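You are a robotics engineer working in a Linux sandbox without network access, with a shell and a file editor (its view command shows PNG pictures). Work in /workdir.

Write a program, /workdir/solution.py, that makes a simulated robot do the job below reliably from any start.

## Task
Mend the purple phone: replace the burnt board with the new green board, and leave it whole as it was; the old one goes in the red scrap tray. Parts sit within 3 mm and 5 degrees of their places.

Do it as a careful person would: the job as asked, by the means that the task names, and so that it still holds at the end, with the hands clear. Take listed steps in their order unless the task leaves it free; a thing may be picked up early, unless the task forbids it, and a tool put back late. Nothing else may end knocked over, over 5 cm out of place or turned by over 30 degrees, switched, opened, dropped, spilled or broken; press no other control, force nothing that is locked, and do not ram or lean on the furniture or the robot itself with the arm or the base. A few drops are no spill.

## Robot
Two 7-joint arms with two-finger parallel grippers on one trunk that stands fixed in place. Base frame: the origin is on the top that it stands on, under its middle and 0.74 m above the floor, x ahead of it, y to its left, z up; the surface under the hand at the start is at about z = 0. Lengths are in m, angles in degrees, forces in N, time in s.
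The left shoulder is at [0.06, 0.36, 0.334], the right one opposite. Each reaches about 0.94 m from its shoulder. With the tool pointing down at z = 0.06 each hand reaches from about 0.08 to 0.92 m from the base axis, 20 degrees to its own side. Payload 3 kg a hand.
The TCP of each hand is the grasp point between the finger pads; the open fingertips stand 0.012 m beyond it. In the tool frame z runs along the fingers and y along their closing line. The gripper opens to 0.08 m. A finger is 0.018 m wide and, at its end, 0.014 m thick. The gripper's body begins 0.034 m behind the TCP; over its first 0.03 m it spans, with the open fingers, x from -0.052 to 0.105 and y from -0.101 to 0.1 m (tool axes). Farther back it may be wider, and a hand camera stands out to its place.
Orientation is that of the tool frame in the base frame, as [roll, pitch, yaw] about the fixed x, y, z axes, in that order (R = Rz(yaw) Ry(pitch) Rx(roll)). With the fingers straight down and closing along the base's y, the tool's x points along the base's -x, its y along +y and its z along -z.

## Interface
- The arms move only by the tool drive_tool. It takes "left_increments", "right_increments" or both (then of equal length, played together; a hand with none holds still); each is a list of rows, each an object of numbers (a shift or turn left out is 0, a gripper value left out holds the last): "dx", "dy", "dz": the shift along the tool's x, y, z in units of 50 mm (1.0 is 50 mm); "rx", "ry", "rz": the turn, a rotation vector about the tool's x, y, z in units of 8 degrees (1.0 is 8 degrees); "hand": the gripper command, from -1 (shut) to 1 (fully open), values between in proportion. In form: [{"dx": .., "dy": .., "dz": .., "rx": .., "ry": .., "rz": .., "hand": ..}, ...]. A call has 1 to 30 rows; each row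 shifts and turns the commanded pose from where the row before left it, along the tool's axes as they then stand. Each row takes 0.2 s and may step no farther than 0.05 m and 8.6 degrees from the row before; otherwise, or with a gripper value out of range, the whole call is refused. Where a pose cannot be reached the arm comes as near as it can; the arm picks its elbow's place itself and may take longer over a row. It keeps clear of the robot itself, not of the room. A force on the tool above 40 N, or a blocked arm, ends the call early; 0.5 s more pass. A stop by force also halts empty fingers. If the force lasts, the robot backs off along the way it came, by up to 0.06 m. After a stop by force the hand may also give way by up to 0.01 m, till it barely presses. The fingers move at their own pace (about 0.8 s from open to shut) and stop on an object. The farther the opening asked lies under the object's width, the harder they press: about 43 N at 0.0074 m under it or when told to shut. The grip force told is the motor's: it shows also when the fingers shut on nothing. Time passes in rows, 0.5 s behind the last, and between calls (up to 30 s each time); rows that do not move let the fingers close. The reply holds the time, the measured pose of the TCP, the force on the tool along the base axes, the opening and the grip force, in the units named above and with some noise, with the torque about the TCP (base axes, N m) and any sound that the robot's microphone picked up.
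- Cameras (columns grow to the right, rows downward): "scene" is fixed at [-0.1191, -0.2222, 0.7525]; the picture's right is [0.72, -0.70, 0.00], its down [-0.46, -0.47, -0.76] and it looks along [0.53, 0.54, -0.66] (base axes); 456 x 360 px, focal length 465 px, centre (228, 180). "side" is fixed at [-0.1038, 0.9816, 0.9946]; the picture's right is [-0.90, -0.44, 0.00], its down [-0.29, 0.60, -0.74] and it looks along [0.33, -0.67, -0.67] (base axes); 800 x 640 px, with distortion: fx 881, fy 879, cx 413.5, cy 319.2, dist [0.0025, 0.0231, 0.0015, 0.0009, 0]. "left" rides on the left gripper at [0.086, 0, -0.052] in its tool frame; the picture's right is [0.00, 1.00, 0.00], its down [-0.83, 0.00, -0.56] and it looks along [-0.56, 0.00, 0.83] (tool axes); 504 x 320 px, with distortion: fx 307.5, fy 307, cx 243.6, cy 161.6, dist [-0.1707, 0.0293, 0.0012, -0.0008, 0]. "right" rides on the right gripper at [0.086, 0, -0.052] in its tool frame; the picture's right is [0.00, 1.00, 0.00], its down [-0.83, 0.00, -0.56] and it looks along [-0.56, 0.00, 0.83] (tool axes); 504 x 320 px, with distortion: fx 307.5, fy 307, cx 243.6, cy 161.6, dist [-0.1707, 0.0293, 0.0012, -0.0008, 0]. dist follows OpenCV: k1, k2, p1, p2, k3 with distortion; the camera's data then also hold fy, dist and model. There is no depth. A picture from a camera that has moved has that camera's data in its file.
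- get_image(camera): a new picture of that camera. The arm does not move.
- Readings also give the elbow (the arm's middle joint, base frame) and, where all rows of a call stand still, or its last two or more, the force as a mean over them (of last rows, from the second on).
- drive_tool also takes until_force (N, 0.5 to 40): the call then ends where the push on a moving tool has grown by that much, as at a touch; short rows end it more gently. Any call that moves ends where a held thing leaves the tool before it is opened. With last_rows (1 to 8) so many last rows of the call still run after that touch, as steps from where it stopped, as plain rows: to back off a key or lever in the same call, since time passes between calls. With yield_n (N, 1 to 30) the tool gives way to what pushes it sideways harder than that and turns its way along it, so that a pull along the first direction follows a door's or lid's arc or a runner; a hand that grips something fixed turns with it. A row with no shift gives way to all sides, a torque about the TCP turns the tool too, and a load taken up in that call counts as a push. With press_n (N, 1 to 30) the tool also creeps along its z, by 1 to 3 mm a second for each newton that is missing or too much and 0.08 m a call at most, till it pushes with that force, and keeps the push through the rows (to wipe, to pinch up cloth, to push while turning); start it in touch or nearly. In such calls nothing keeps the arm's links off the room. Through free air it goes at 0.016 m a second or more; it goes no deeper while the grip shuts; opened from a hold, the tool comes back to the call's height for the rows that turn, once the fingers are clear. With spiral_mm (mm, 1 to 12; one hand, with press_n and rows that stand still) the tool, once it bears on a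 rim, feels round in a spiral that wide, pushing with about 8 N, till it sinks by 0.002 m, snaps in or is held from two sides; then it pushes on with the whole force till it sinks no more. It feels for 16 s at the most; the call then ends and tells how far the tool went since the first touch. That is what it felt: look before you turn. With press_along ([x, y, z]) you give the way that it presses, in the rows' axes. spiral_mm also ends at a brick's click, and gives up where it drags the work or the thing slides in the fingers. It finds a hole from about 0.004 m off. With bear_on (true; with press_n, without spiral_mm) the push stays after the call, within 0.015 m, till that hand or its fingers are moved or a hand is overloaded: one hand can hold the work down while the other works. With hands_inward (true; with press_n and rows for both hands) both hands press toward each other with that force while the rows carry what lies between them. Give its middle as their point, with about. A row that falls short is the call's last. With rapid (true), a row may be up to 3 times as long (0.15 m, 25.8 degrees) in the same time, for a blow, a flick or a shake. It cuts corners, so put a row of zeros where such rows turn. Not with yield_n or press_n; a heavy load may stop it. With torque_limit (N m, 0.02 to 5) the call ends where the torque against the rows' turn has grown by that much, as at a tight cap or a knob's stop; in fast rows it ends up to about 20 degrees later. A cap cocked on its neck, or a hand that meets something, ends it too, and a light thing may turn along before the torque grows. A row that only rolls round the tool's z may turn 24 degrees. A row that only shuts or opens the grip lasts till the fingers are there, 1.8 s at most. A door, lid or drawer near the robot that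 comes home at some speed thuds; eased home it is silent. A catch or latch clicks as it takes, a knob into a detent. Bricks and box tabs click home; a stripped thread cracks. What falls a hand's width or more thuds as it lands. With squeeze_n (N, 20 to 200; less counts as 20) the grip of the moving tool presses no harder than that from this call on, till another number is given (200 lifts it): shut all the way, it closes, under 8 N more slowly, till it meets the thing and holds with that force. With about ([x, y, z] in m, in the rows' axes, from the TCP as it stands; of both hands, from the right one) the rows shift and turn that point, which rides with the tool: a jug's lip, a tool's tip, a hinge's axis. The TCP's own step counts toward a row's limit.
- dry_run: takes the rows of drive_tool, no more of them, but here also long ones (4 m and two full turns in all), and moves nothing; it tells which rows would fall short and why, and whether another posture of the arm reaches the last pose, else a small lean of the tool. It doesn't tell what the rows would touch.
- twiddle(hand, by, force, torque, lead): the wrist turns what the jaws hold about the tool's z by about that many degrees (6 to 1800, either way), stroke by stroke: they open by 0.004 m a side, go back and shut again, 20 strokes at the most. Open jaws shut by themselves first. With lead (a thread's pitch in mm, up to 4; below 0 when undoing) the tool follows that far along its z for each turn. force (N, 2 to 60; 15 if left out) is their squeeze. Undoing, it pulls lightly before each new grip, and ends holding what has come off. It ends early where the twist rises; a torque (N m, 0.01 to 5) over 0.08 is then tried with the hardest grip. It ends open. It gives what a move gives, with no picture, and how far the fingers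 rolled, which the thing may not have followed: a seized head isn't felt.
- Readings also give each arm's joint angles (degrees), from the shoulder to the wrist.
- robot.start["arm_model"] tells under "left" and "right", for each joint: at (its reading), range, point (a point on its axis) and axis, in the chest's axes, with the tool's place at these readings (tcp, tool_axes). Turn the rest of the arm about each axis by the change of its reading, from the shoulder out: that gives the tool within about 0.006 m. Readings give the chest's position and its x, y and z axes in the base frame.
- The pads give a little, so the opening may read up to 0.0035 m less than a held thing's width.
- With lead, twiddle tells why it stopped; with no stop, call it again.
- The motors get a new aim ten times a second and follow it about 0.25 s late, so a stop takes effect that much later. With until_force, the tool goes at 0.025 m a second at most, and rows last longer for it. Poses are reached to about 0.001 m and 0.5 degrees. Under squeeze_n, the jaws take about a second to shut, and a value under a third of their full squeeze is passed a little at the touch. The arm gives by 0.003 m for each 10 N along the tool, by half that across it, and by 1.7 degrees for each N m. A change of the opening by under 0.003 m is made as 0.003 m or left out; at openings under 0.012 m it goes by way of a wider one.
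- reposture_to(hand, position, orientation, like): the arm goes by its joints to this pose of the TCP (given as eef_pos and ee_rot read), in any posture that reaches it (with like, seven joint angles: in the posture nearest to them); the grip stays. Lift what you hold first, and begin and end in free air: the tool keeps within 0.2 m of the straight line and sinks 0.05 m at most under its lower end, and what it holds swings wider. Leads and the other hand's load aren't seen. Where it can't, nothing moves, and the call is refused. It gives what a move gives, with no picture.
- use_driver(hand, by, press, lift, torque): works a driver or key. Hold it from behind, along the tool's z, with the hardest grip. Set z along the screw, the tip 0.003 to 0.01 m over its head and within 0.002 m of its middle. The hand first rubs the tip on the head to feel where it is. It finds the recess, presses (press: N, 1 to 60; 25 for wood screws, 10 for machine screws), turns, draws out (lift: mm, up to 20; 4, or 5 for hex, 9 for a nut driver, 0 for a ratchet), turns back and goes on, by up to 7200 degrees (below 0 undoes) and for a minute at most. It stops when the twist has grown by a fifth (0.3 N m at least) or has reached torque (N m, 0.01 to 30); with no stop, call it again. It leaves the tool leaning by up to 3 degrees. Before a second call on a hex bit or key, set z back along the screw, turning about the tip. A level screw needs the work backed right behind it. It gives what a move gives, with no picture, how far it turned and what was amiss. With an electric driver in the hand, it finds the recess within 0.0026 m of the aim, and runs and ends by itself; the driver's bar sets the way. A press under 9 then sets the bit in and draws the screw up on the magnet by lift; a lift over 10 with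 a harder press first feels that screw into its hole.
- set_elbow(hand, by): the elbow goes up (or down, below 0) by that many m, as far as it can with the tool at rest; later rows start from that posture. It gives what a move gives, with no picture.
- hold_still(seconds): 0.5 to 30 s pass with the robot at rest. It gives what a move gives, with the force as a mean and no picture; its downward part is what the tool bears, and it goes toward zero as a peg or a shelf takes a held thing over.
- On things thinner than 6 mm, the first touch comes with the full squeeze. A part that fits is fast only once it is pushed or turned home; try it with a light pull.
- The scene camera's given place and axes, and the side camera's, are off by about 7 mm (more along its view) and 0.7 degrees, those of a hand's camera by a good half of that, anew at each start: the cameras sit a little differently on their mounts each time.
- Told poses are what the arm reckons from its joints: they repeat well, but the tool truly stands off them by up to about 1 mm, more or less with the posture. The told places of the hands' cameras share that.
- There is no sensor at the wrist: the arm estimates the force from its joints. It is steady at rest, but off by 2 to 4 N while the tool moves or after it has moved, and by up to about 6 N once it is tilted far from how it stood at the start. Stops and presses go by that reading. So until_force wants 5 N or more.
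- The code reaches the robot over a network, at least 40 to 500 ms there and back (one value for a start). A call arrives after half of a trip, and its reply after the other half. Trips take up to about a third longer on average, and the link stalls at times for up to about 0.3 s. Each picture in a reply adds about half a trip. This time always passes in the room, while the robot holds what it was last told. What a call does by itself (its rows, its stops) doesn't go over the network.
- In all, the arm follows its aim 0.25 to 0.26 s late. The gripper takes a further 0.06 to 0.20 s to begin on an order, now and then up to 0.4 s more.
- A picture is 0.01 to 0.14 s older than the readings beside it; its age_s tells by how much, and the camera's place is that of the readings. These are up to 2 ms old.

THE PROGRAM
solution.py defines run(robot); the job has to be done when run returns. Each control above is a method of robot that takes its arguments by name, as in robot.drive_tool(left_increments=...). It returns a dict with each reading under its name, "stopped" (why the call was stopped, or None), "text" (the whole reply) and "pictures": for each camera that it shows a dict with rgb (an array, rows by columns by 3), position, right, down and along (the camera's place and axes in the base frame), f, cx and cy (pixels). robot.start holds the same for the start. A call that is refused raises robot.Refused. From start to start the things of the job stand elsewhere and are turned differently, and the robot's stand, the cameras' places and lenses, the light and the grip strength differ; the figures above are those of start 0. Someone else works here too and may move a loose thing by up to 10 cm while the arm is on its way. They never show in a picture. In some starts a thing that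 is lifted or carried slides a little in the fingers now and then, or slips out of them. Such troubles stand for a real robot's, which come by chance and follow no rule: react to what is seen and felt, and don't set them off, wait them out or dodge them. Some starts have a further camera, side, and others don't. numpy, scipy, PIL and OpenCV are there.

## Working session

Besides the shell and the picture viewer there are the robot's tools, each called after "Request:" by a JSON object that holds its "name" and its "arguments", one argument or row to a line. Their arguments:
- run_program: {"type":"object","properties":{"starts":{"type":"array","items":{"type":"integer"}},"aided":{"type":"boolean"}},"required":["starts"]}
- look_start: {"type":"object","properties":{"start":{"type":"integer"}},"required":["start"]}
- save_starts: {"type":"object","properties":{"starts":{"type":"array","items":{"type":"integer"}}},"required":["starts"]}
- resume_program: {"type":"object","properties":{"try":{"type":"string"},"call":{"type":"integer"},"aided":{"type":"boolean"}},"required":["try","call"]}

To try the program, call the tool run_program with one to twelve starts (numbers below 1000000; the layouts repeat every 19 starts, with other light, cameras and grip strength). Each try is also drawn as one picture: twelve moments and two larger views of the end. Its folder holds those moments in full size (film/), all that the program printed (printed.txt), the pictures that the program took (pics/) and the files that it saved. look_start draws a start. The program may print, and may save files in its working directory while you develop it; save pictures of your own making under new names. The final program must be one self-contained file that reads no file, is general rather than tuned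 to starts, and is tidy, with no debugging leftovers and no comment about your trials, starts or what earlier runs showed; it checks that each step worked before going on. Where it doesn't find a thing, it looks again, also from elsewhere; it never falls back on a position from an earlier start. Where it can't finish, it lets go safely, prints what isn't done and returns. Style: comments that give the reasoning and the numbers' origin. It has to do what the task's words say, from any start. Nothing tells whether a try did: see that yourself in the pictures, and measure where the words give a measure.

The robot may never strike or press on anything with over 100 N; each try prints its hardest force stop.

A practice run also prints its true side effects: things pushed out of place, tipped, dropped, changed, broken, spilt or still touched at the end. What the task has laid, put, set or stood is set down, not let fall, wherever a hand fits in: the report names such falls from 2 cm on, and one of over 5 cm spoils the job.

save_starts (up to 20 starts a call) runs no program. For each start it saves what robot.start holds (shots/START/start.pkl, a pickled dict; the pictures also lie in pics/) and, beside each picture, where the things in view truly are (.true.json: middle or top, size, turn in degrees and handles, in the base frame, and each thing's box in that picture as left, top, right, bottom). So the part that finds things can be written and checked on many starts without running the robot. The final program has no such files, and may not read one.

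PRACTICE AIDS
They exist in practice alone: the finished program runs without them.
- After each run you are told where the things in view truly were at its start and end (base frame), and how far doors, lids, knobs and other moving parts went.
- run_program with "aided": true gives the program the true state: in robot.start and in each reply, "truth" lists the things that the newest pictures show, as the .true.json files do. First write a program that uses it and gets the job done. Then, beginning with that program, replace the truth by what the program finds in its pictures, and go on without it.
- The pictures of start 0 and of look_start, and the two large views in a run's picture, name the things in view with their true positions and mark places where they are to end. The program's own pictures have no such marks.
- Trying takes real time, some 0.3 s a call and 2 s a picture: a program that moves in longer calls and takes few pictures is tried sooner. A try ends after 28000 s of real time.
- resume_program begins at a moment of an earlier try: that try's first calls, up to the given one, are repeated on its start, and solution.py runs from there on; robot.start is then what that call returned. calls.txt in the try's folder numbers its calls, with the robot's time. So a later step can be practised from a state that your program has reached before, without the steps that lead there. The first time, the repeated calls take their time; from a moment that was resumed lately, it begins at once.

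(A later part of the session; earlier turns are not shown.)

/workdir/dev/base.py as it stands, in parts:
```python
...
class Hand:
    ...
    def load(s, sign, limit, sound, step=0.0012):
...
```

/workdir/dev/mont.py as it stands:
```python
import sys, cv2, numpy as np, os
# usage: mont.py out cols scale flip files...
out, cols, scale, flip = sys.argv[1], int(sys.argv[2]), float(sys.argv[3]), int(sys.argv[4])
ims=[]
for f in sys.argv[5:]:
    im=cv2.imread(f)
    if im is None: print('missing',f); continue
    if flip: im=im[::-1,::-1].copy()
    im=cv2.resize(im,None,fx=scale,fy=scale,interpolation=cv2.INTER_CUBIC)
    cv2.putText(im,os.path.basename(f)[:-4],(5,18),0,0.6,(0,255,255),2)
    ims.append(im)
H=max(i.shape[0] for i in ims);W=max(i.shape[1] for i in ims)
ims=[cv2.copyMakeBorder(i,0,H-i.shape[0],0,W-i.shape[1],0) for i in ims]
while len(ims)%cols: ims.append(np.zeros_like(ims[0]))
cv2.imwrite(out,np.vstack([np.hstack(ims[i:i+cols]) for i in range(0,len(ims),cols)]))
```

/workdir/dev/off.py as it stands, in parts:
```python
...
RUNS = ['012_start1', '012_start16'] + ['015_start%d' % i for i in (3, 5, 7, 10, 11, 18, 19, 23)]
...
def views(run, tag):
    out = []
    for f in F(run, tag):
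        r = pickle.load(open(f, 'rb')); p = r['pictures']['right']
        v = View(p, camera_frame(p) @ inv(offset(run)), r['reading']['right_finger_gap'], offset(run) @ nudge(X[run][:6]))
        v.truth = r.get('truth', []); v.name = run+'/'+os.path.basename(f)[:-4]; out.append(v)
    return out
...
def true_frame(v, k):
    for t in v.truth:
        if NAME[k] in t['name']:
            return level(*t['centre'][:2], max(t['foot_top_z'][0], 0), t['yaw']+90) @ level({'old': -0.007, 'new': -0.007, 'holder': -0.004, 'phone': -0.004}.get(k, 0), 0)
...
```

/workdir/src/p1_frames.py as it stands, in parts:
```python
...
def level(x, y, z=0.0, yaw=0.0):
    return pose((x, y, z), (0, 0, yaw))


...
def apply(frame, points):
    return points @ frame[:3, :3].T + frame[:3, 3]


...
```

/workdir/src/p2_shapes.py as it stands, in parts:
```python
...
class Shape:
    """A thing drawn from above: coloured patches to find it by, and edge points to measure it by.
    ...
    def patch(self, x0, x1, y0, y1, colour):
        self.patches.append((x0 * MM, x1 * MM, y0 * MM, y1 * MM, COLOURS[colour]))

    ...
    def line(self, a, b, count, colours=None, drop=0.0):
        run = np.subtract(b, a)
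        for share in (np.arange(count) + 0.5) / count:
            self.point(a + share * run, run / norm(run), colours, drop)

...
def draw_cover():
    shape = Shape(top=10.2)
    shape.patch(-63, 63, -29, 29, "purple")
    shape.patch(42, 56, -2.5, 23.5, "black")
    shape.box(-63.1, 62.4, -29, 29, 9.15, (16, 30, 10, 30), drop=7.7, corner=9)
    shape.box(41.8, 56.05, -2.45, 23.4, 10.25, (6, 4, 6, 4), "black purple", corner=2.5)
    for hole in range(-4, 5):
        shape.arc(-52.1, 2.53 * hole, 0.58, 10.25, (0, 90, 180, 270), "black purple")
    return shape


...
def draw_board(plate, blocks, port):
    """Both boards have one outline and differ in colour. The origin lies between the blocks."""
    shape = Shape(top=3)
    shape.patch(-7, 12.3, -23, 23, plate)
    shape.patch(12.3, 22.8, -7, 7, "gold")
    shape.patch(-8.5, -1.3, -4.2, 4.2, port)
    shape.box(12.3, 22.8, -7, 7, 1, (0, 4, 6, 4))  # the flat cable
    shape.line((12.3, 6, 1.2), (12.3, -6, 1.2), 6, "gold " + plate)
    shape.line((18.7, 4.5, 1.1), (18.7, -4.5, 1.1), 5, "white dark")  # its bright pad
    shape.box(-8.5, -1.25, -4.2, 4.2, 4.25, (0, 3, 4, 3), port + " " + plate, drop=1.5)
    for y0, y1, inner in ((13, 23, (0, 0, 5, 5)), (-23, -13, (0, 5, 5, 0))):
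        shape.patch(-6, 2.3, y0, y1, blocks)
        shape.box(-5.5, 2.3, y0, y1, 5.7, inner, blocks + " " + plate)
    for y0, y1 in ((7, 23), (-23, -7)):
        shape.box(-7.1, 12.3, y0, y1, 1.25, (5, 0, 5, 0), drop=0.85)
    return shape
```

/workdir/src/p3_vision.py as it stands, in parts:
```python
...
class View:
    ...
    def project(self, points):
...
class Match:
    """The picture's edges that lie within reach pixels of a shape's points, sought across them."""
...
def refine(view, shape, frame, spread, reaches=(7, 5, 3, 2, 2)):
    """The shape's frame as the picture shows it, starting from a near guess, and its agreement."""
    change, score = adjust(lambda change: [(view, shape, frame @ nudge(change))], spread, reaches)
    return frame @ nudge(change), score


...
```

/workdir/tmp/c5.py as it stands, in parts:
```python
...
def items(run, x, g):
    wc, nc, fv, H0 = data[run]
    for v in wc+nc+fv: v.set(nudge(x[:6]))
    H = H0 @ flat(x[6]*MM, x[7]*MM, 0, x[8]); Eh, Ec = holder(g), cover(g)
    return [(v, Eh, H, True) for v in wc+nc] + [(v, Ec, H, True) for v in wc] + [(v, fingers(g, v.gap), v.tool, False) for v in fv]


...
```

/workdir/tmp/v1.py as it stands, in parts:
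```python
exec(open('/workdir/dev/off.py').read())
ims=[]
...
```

View /workdir/tmp/a.png

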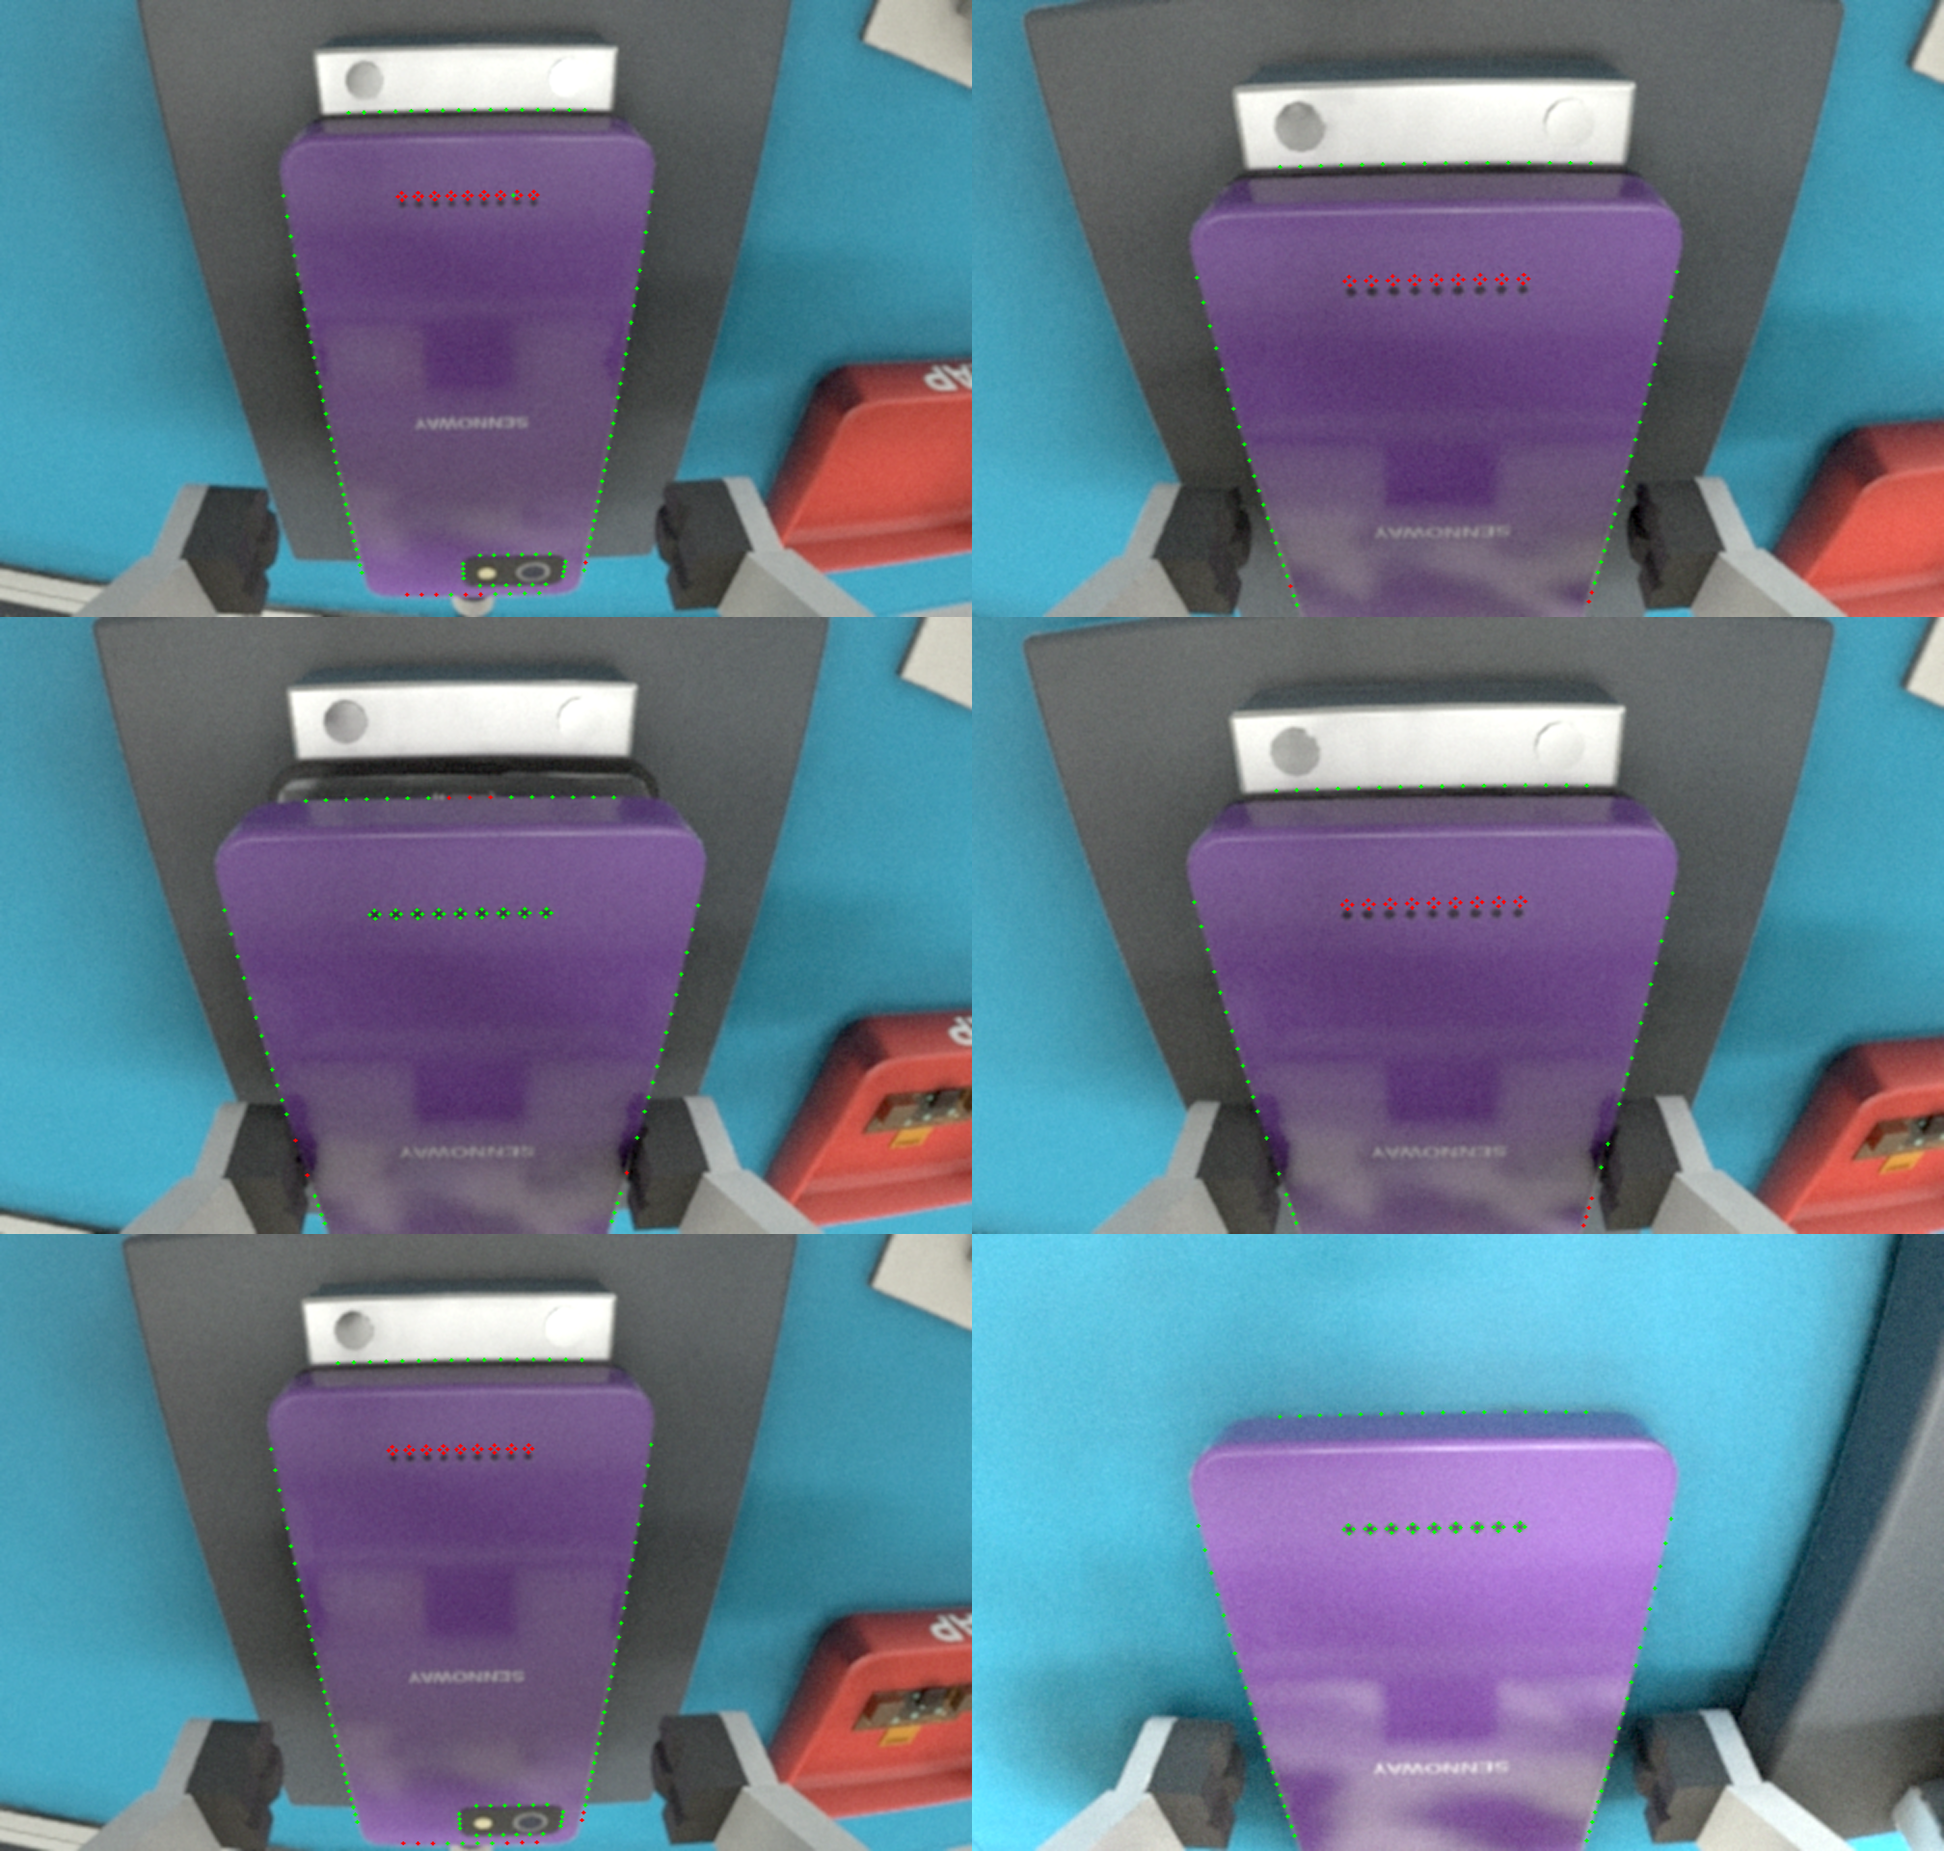

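```bash
cd /workdir; cat > tmp/v2.py <<'EOF'
exec(open('/workdir/dev/off.py').read())
def cover0():
    shape = Shape(top=10.2)
    shape.patch(-63, 63, -29, 29, "purple")
    shape.patch(42, 56, -2.5, 23.5, "black")
    shape.box(-63.1, 62.4, -29, 29, 9.15, (0, 30, 0, 30), drop=7.7, corner=9)
    shape.box(41.8, 56.05, -2.45, 23.4, 10.25, (6, 4, 6, 4), "black purple", corner=2.5)
    for hole in range(-4, 5):
        shape.arc(-52.1, 2.53 * hole, 0.58, 10.25, (0, 90, 180, 270), "black purple")
    return shape
S=cover0()
def probe(v,M,x,z,col):
    sh=Shape(); sh.patch(0,1,0,1,'purple'); sh.line((x,20,z),(x,-20,z),16,col)
    m=Match(v,sh,M,4)
    e=((m.found-v.project(apply(M,m.points)))*m.across).sum(1)
    d=((v.project(apply(M,m.points+[MM,0,0]))-v.project(apply(M,m.points)))*m.across).sum(1)
    return np.median(e/d), np.median(m.weight), m.seen.mean()
for tag in 'calib cover_pre cover_open cover_at cover_up cover_over cover_in cover_loose cover_find'.split():
    R=[]
    for run in RUNS:
        for v in views(run,tag):
            T=true_frame(v,'cover')
            if T is None: continue
            M,s=max([refine(v,S,T@level(dx,0),HELD if tag[-2:] in('er','in','up') else LYING) for dx in (-.001,0,.001)],key=lambda e:e[1])
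            R.append((s,*probe(v,M,-63.1,9.15,'white dark'),*probe(v,M,62.4,9.15,None)))
    R=np.array(R); print(tag,'score',np.sort(R[:,0])[[0,1,len(R)//2]],'near',np.round(R[:,1],1),'w',np.round(np.sort(R[:,2])[[0,len(R)//2]],1), 'far', np.round(R[:,4],1) if R[:,6].mean()>.5 else '')
EOF
OMP_NUM_THREADS=1 python tmp/v2.py
```

```text
calib score [0.82 0.87 1.  ] near [0.9 0.7 1.6 0.6 0.7 0.6 1.4 0.8 0.7 0.4 1.4 0.4 0.5 0.6 1.4 0.5 0.4 0.5 1.3 0.5 0.6 0.6 1.3 0.4 0.6 0.5 1.4 0.3 0.5 0.6 1.  0.7 0.3 0.4 1.1 0.3 0.5 0.4 1.4 0.4] w [0.  0.5] far [ 0.2  0.6  0.2  0.6  0.9  0.4  0.1  0.9  0.3  0.9  0.2  0.7  0.3  0.3  0.2  0.1  0.4  0.9  0.1 -0.1  0.6  0.9  0.1  0.3  0.2  0.5  0.2  0.3  0.3  0.3  0.1 -0.4  0.4  0.5  0.2  0.4  0.5  0.8  0.3
  0.1]
cover_pre score [0.98 0.99 1.  ] near [0.9 0.4 0.8 0.9 0.9 0.9 0.9 1.  0.9 0.8] w [0.5 1. ] far [ 0.9  0.3  0.7  0.5  0.6 -2.   0.5  0.5  0.2  1.3]
cover_open score [0.89 0.94 0.99] near [0.4 0.4 0.4 0.4 0.3 0.3 0.4 0.3 0.3 0.3] w [0.2 0.5] far 
cover_at score [0.99 1.   1.  ] near [0.3 0.3 0.3 0.3 0.2 0.3 0.3 0.2 0.2] w [0.6 1. ] far 
cover_up score [0.93 0.96 0.97] near [0.6 0.4 0.7 0.3 0.3 0.3 0.3 0.3 0.3 0.2] w [0.2 0.5] far 
cover_over score [0.93 0.96 0.97] near [0.4 0.3 0.4 0.3 0.3 0.3 0.4 0.3 0.3] w [0.1 0.4] far 
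cover_in score [0.89 0.9  0.94] near [0.4 0.3 0.9 0.3 0.3 0.3 0.3 0.3 0.3] w [0.1 0.5] far 
cover_loose score [0.97 0.99 1.  ] near [0.9 0.4 0.8 0.8 0.9 0.8 0.8 0.9 1. ] w [0.5 1. ] far 
cover_find score [0.93 0.93 0.98] near [0.7 0.9 0.6 0.6 0.7 0.6 0.5 0.8 0.8] w [1. 1.] far [ 0.  -0.1  0.9  0.1 -0.  -0.1  0.   0.1  0. ]
```

```bash
cd /workdir; ls runs; ls runs/015_start3 | grep -v -E "pkl|png"; grep -rhoE "heard:[^']*" runs/*/printed.txt | sort | uniq -c | sort -rn | head -20; grep -rhoE "(stopped|Stopped|STOP)[^']*" runs/*/printed.txt | sed 's/[0-9.]\+/N/g' | sort | uniq -c | sort -rn | head -20; grep -h SHORT runs/015*/printed.txt | sed 's/.*\[\x27/[/' | sed 's/[0-9.]\+/N/g' | sort | uniq -c | sort -rn | head
```

```text
002_start0
003_start0
004_start0
005_start0
006_start0
007_start0
008_start0
009_start0
010_start0
011_start0
012_start1
012_start16
013_start16
014_start16
015_start10
015_start11
015_start18
015_start19
015_start23
015_start3
015_start5
015_start7
calls.txt
film
pics
printed.txt
solution.py
     20 heard: pop
     12 heard: snap
      1 heard: snap, snap
      1 heard: pop, pop
     83 stopped in row N (right hand): the force on the tool changed by as much as was asked; the commanded pose now l
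     65 stopped in row N (right hand): the force on the tool changed by as much as was asked; the commanded pose now 
     59 stopped in row N (right hand): the force on the tool changed by as much as was asked; the commanded pose now lies on the row
      3 stopped in row N (right hand): the force on the tool passed its limit at N N (the readings are from after the stop); the commanded pose is now the me
      3 stopped in row N (right hand): the force on the tool passed its limit at N N (the readings are from after the
      2 stopped
      1 stopped in row N (right hand): the held thing left the tool; the commanded pose is now the measured one
     64 [stopped in row N (right hand): the force on the tool changed by as much as was asked; the commanded pose now l']
     52 [stopped in row N (right hand): the force on the tool changed by as much as was asked; the commanded pose now ']
      3 [stopped in row N (right hand): the force on the tool passed its limit at N N (the readings are from after the']
      3 [heard: snap', 'stopped in row N (right hand): the force on the tool changed by as much as was asked; the commanded pose now l']
      1 [heard: pop']
      1 SHORT [N N N ] | t N [N, N, N] [-N, -N, N] F [N, N, -N] gap N N []
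      1 SHORT [N N  N] | t N [N, N, N] [-N, -N, N] F [N, N, -N] gap N N []
      1 SHORT [N  N N ] | t N [N, N, N] [N, N, N] F [-N, N, N] gap N N []
      1 SHORT [N  N N  ] | t N [N, N, N] [-N, -N, N] F [N, N, -N] gap N N []
```

```bash
cd /workdir; ls shots | head -30; python - <<'EOF'
import json,glob
for i in range(19):
    T={}
    for f in glob.glob(f'shots/{i}/**/*.true.json',recursive=True):
        d=json.load(open(f))
        for t in (d if isinstance(d,list) else d.get('things',d)):
            T[t['name']]=t
    if i==0: print(json.dumps(list(T.values())[0]))
    print(i,' | '.join(f"{k[:9]} {v.get('centre',v.get('middle'))[:2]} {v.get('yaw')}" for k,v in sorted(T.items()) if any(w in k for w in('clamped','leaflet','red scrap','new green'))))
EOF
cat dev/e12.py | head -40
```

```text
0
1
10
11
12
13
14
15
16
17
18
2
3
4
5
6
7
8
9
{"name": "new green board", "centre": [0.239, 0.234, 0.016], "size": [0.046, 0.032, 0.006], "yaw": -79.0, "tilt": 0, "foot_top_z": [0.013, 0.019]}
0 clamped p [0.329, 0.1] -90.0 | leaflet [0.582, 0.171] -93.0 | new green [0.239, 0.234] -79.0 | red scrap [0.38, 0.255] -90.0
1 clamped p [0.329, 0.05] -90.0 | leaflet [0.562, -0.012] -86.0 | new green [0.255, 0.213] -77.0 | red scrap [0.38, 0.205] -90.0
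2 clamped p [0.329, 0.15] -90.0 | leaflet [0.591, 0.198] -95.0 | new green [0.246, 0.309] -95.0 | red scrap [0.38, 0.305] -90.0
3 leaflet [0.564, 0.005] -97.0 | new green [0.234, 0.17] -102.0 | red scrap [0.38, 0.205] -90.0
4 clamped p [0.329, 0.05] -90.0 | leaflet [0.561, 0.028] -88.0 | new green [0.312, 0.246] -60.0
5 clamped p [0.329, 0.05] -90.0 | leaflet [0.595, 0.101] -82.0 | new green [0.271, 0.258] -74.0 | red scrap [0.38, 0.205] -90.0
6 clamped p [0.329, 0.05] -90.0 | leaflet [0.581, 0.138] -86.0 | new green [0.292, 0.257] -103.0 | red scrap [0.38, 0.205] -90.0
7 leaflet [0.571, -0.005] -84.0 | new green [0.231, 0.19] -52.0 | red scrap [0.38, 0.205] -90.0
8 clamped p [0.329, 0.05] -90.0 | leaflet [0.583, -0.022] -84.0 | new green [0.248, 0.197] -56.0 | red scrap [0.38, 0.205] -90.0
9 leaflet [0.581, 0.109] -88.0 | new green [0.258, 0.213] -67.0 | red scrap [0.38, 0.205] -90.0
10 clamped p [0.329, 0.05] -90.0 | leaflet [0.578, -0.042] -80.0 | new green [0.223, 0.186] -122.0 | red scrap [0.38, 0.205] -90.0
11 clamped p [0.329, 0.05] -90.0 | leaflet [0.57, -0.023] -97.0 | new green [0.245, 0.229] -94.0 | red scrap [0.371, 0.175] -170.0
12 clamped p [0.329, 0.05] -90.0 | leaflet [0.619, -0.53] -90.0 | new green [0.247, 0.19] -89.0 | red scrap [0.38, 0.205] -90.0
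13 clamped p [0.329, 0.05] -90.0 | leaflet [0.579, -0.024] -92.0 | new green [0.209, 0.169] -110.0 | red scrap [0.38, 0.205] -90.0
14 clamped p [0.329, 0.05] -90.0 | leaflet [0.606, 0.017] -85.0 | new green [0.276, 0.197] -83.0 | red scrap [0.38, 0.205] -90.0
15 clamped p [0.329, 0.1] -90.0 | leaflet [0.591, 0.223] -91.0 | new green [0.272, 0.305] -115.0 | red scrap [0.38, 0.255] -90.0
16 clamped p [0.279, 0.1] -90.0 | leaflet [0.568, 0.176] -91.0 | new green [0.166, 0.218] -89.0 | red scrap [0.33, 0.255] -90.0
17 clamped p [0.329, 0.05] -90.0 | leaflet [0.552, 0.034] -93.0 | new green [0.292, 0.204] -79.0 | red scrap [0.38, 0.205] -90.0
18 clamped p [0.329, 0.05] -90.0 | leaflet [0.586, 0.052] -93.0 | new green [0.283, 0.231] -112.0 | red scrap [0.38, 0.205] -90.0
def rowto(A, p, R):
    spin = Rotation.from_matrix(A.aim_R.T @ R).as_rotvec(degrees=True)
    return dict(zip(('dx','dy','dz','rx','ry','rz'), map(float, np.r_[A.aim_R.T @ (np.array(p)-A.aim)/0.05, spin/8])))
def run(robot):
    L = Hand(robot, 'left'); A = Hand(robot, 'right')
    L.move([L.p[0], L.p[1], 0.36]); L.move([0.33, 0.66, 0.36]); L.say('left away')
    A.move([A.p[0], A.p[1], 0.34])
    r = robot.reposture_to(hand='right', position=[0.33, 0.10, 0.30], orientation=[180, 0, 180], like=[50, 0, 10, 120, 0, 55, 65])
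    A.note(r); A.aim, A.aim_R = A.p, A.R
    A.move([0.30, 0.10, 0.07]); print(A.reply['right_joint angles'])
    def test(x, y, z, R):
        t = robot.dry_run(right_increments=[rowto(A, [x, y, z], R)])['text']
        if 'short' not in t: return ' ok '
        k = 'B' if "robot's body" in t else 'A' if 'other arm' in t else 'J'
        import re
        return k + '%3d' % (1000*float(re.search(r'short by ([0-9.]+)', t).group(1)))
    for base in (0, 150):
        if base:
            A.move([0.30, 0.10, 0.09], down(90)); A.move([0.30, 0.10, 0.09], down(150)); A.say('turned'); print(A.reply['text'])
        yaws = (-60, -30, 0, 30, 60) if not base else (90, 120, 150, 180, 210)
        for pitch in ((0, 15, 25) if not base else (0, -15)):
            print('pitch', pitch, 'yaws', yaws)
            for x, y in [(0.159, 0.218), (0.14, 0.16), (0.17, 0.26), (0.20, 0.28), (0.22, 0.32), (0.26, 0.36), (0.15, 0.05), (0.15, -0.05), (0.2, -0.1), (0.24, -0.14), (0.28, -0.2), (0.33, -0.25)]:
                print('  ', x, y, [test(x, y, 0.026 if y > 0 else 0.013, down(yaw, pitch)) for yaw in yaws])
```

```bash
cd /workdir; grep -rhoE "stopped in row[^']*" runs/*/printed.txt | awk '{ print length, $0 }' | sort -rn | cut -d' ' -f2- | sed 's/[0-9.]\+/N/g' | uniq | head -3; grep -h -i "short" runs/013_start16/printed.txt runs/014_start16/printed.txt | head -5; cat runs/014_start16/printed.txt | head -40; head -12 runs/015_start3/calls.txt; python dev/mont.py tmp/a.png 3 1.25 0 runs/015_start3/0{18,23,27,28,32,33,41,49,50}*.png
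```

```text
stopped in row N (right hand): the force on the tool passed its limit at N N (the readings are from after the stop); the commanded pose is now the me
stopped in row N (right hand): the force on the tool changed by as much as was asked; the commanded pose now lies on the row
stopped in row N (right hand): the force on the tool changed by as much as was asked; the commanded pose now l
{'stopped': None, 'text': "right hand would fall short: row 1 (row 1: the arm would meet the robot's body; short by 0.013 m and 0.0 degrees; no clear posture reaches the last pose from here; it does with the tool turned by [0.0, 15.0, 0.0] degrees about the base axes)", 'right hand would fall short': "row 1 (row 1: the arm would meet the robot's body; short by 0.013 m and 0.0 degrees; no clear posture reaches the last pose from here; it does with the tool turned by [0.0, 15.0, 0.0] degrees about the base axes)", 'truth': [{'name': 'new green board', 'centre': [0.166, 0.218, 0.016], 'size': [0.046, 0.032, 0.006], 'yaw': -89.0, 'tilt': 0, 'foot_top_z': [0.013, 0.019]}, {'name': 'purple back cover', 'centre': [0.275, 0.1, 0.035], 'size': [0.058, 0.126, 0.01], 'yaw': -90.0, 'tilt': 0, 'foot_top_z': [0.03, 0.04]}, {'name': 'scrap', 'top': [0.33, 0.255, 0.004], 'size': [0.104, 0.079], 'yaw': -90.0}, {'name': 'clamped phone', 'centre': [0.279, 0.1, 0.019], 'size': [0.12, 0.178, 0.038], 'yaw': -90.0, 'tilt': 0, 'foot_top_z': [0.0, 0.038]}, {'name': 'red scrap tray', 'centre': [0.33, 0.255, 0.01], 'size': [0.11, 0.085, 0.02], 'yaw': -90.0, 'tilt': 0, 'foot_top_z': [0.0, 0.02]}, {'name': 'port board rest', 'centre': [0.164, 0.218, 0.007], 'size': [0.064, 0.052, 0.013], 'yaw': -89.0, 'tilt': 0, 'foot_top_z': [0.0, 0.013]}, {'name': 'leaflet', 'centre': [0.568, 0.176, 0.133], 'size': [0.42,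 0.193, 0.265], 'yaw': -91.0, 'tilt': 0, 'foot_top_z': [0.0, 0.265]}, {'name': 'green battery cell', 'centre': [0.312, -0.305, 0.013], 'size': [0.064, 0.018, 0.018], 'yaw': -90.0, 'tilt': 0, 'foot_top_z': [0.004, 0.022]}, {'name': 'green battery cell', 'centre': [0.274, -0.305, 0.013], 'size': [0.064, 0.018, 0.018], 'yaw': -90.0, 'tilt': 0, 'foot_top_z': [0.004, 0.022]}, {'name': 'white cell rest', 'centre': [0.255, -0.305, 0.003], 'size': [0.06, 0.15, 0.006], 'yaw': -90.0, 'tilt': 0, 'foot_top_z': [0.0, 0.006]}, {'name': 'green battery cell', 'centre': [0.236, -0.305, 0.013], 'size': [0.064, 0.018, 0.018], 'yaw': -90.0, 'tilt': 0, 'foot_top_z': [0.004, 0.022]}, {'name': 'green battery cell', 'centre': [0.198, -0.305, 0.013], 'size': [0.064, 0.018, 0.018], 'yaw': -90.0, 'tilt': 0, 'foot_top_z': [0.004, 0.022]}], 'pictures': {}}
right hand would fall short: row 1 (row 1: the arm would meet the robot's body; short by 0.037 m and 11.0 degrees; no clear posture reaches the last pose from here; it does with the tool turned by [7.0, 13.0, 0.0] degrees about the base axes)
left away | t 2.9 [0.3298, 0.6597, 0.3596] [-179.9, 0.0, -180.0] F [-0.1, 0.0, -1.6] gap 0.08 0.1 []
[46.1, 23.6, 14.9, 132.7, -13.6, 25.0, 72.1]
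pitch 0 yaws (-60, -30, 0, 30, 60)
   0.159 0.218 ['B 46', 'B 28', 'B 15', 'B 37', 'B 36']
   0.14 0.16 [' ok ', ' ok ', ' ok ', ' ok ', ' ok ']
   0.17 0.26 ['B 70', 'B 59', 'A 21', 'B 55', 'B 64']
   0.2 0.28 ['B 63', 'B 59', 'B 33', 'B 37', 'B 54']
   0.22 0.32 ['B 75', 'B 76', 'B 56', 'B  5', 'B 61']
   0.26 0.36 ['A 67', ' ok ', 'B 50', ' ok ', ' ok ']
   0.15 0.05 [' ok ', ' ok ', ' ok ', ' ok ', ' ok ']
   0.15 -0.05 [' ok ', ' ok ', ' ok ', ' ok ', ' ok ']
   0.2 -0.1 [' ok ', ' ok ', ' ok ', ' ok ', ' ok ']
   0.24 -0.14 [' ok ', ' ok ', ' ok ', ' ok ', ' ok ']
   0.28 -0.2 [' ok ', ' ok ', ' ok ', ' ok ', ' ok ']
   0.33 -0.25 [' ok ', ' ok ', ' ok ', ' ok ', ' ok ']
pitch 15 yaws (-60, -30, 0, 30, 60)
   0.159 0.218 ['B 27', 'B 15', ' ok ', 'B 34', 'B 44']
   0.14 0.16 [' ok ', ' ok ', ' ok ', ' ok ', ' ok ']
   0.17 0.26 ['B 53', 'B 47', 'B 17', 'B 49', 'B 63']
   0.2 0.28 ['B 44', 'B 43', 'B 22', 'B 25', 'B 53']
   0.22 0.32 ['A 10', 'B 54', 'B 43', ' ok ', 'B 55']
   0.26 0.36 ['A 10', ' ok ', ' ok ', ' ok ', ' ok ']
   0.15 0.05 [' ok ', ' ok ', ' ok ', ' ok ', ' ok ']
   0.15 -0.05 [' ok ', ' ok ', ' ok ', ' ok ', ' ok ']
   0.2 -0.1 [' ok ', ' ok ', ' ok ', ' ok ', ' ok ']
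   0.24 -0.14 [' ok ', ' ok ', ' ok ', ' ok ', ' ok ']
   0.28 -0.2 [' ok ', ' ok ', ' ok ', ' ok ', ' ok ']
   0.33 -0.25 [' ok ', ' ok ', ' ok ', ' ok ', ' ok ']
pitch 25 yaws (-60, -30, 0, 30, 60)
   0.159 0.218 ['B  5', ' ok ', ' ok ', 'B 31', 'B 46']
   0.14 0.16 [' ok ', ' ok ', ' ok ', ' ok ', ' ok ']
   0.17 0.26 ['B 37', 'B 34', 'B 11', 'B 44', 'B 63']
   0.2 0.28 ['B 21', 'B 24', 'B 11', 'B 15', 'B 51']
   0.22 0.32 [' ok ', 'B 27', 'B 22', ' ok ', 'A 55']
   0.26 0.36 [' ok ', ' ok ', ' ok ', 'J 13', 'J 30']
   0.15 0.05 [' ok ', ' ok ', ' ok ', ' ok ', ' ok ']
   0.15 -0.05 [' ok ', ' ok ', ' ok ', ' ok ', ' ok ']
   0.2 -0.1 [' ok ', ' ok ', ' ok ', ' ok ', ' ok ']
   0.24 -0.14 [' ok ', ' ok ', ' ok ', ' ok ', ' ok ']
   0.28 -0.2 [' ok ', ' ok ', ' ok ', ' ok ', ' ok ']
1 1.0 s drive_tool
2 3.6 s drive_tool
3 4.4 s drive_tool
4 6.4 s drive_tool
5 8.3 s reposture_to
6 9.5 s drive_tool
7 9.6 s get_image
8 11.4 s drive_tool
9 11.6 s get_image
10 14.0 s drive_tool
11 14.1 s get_image
12 16.0 s drive_tool
```

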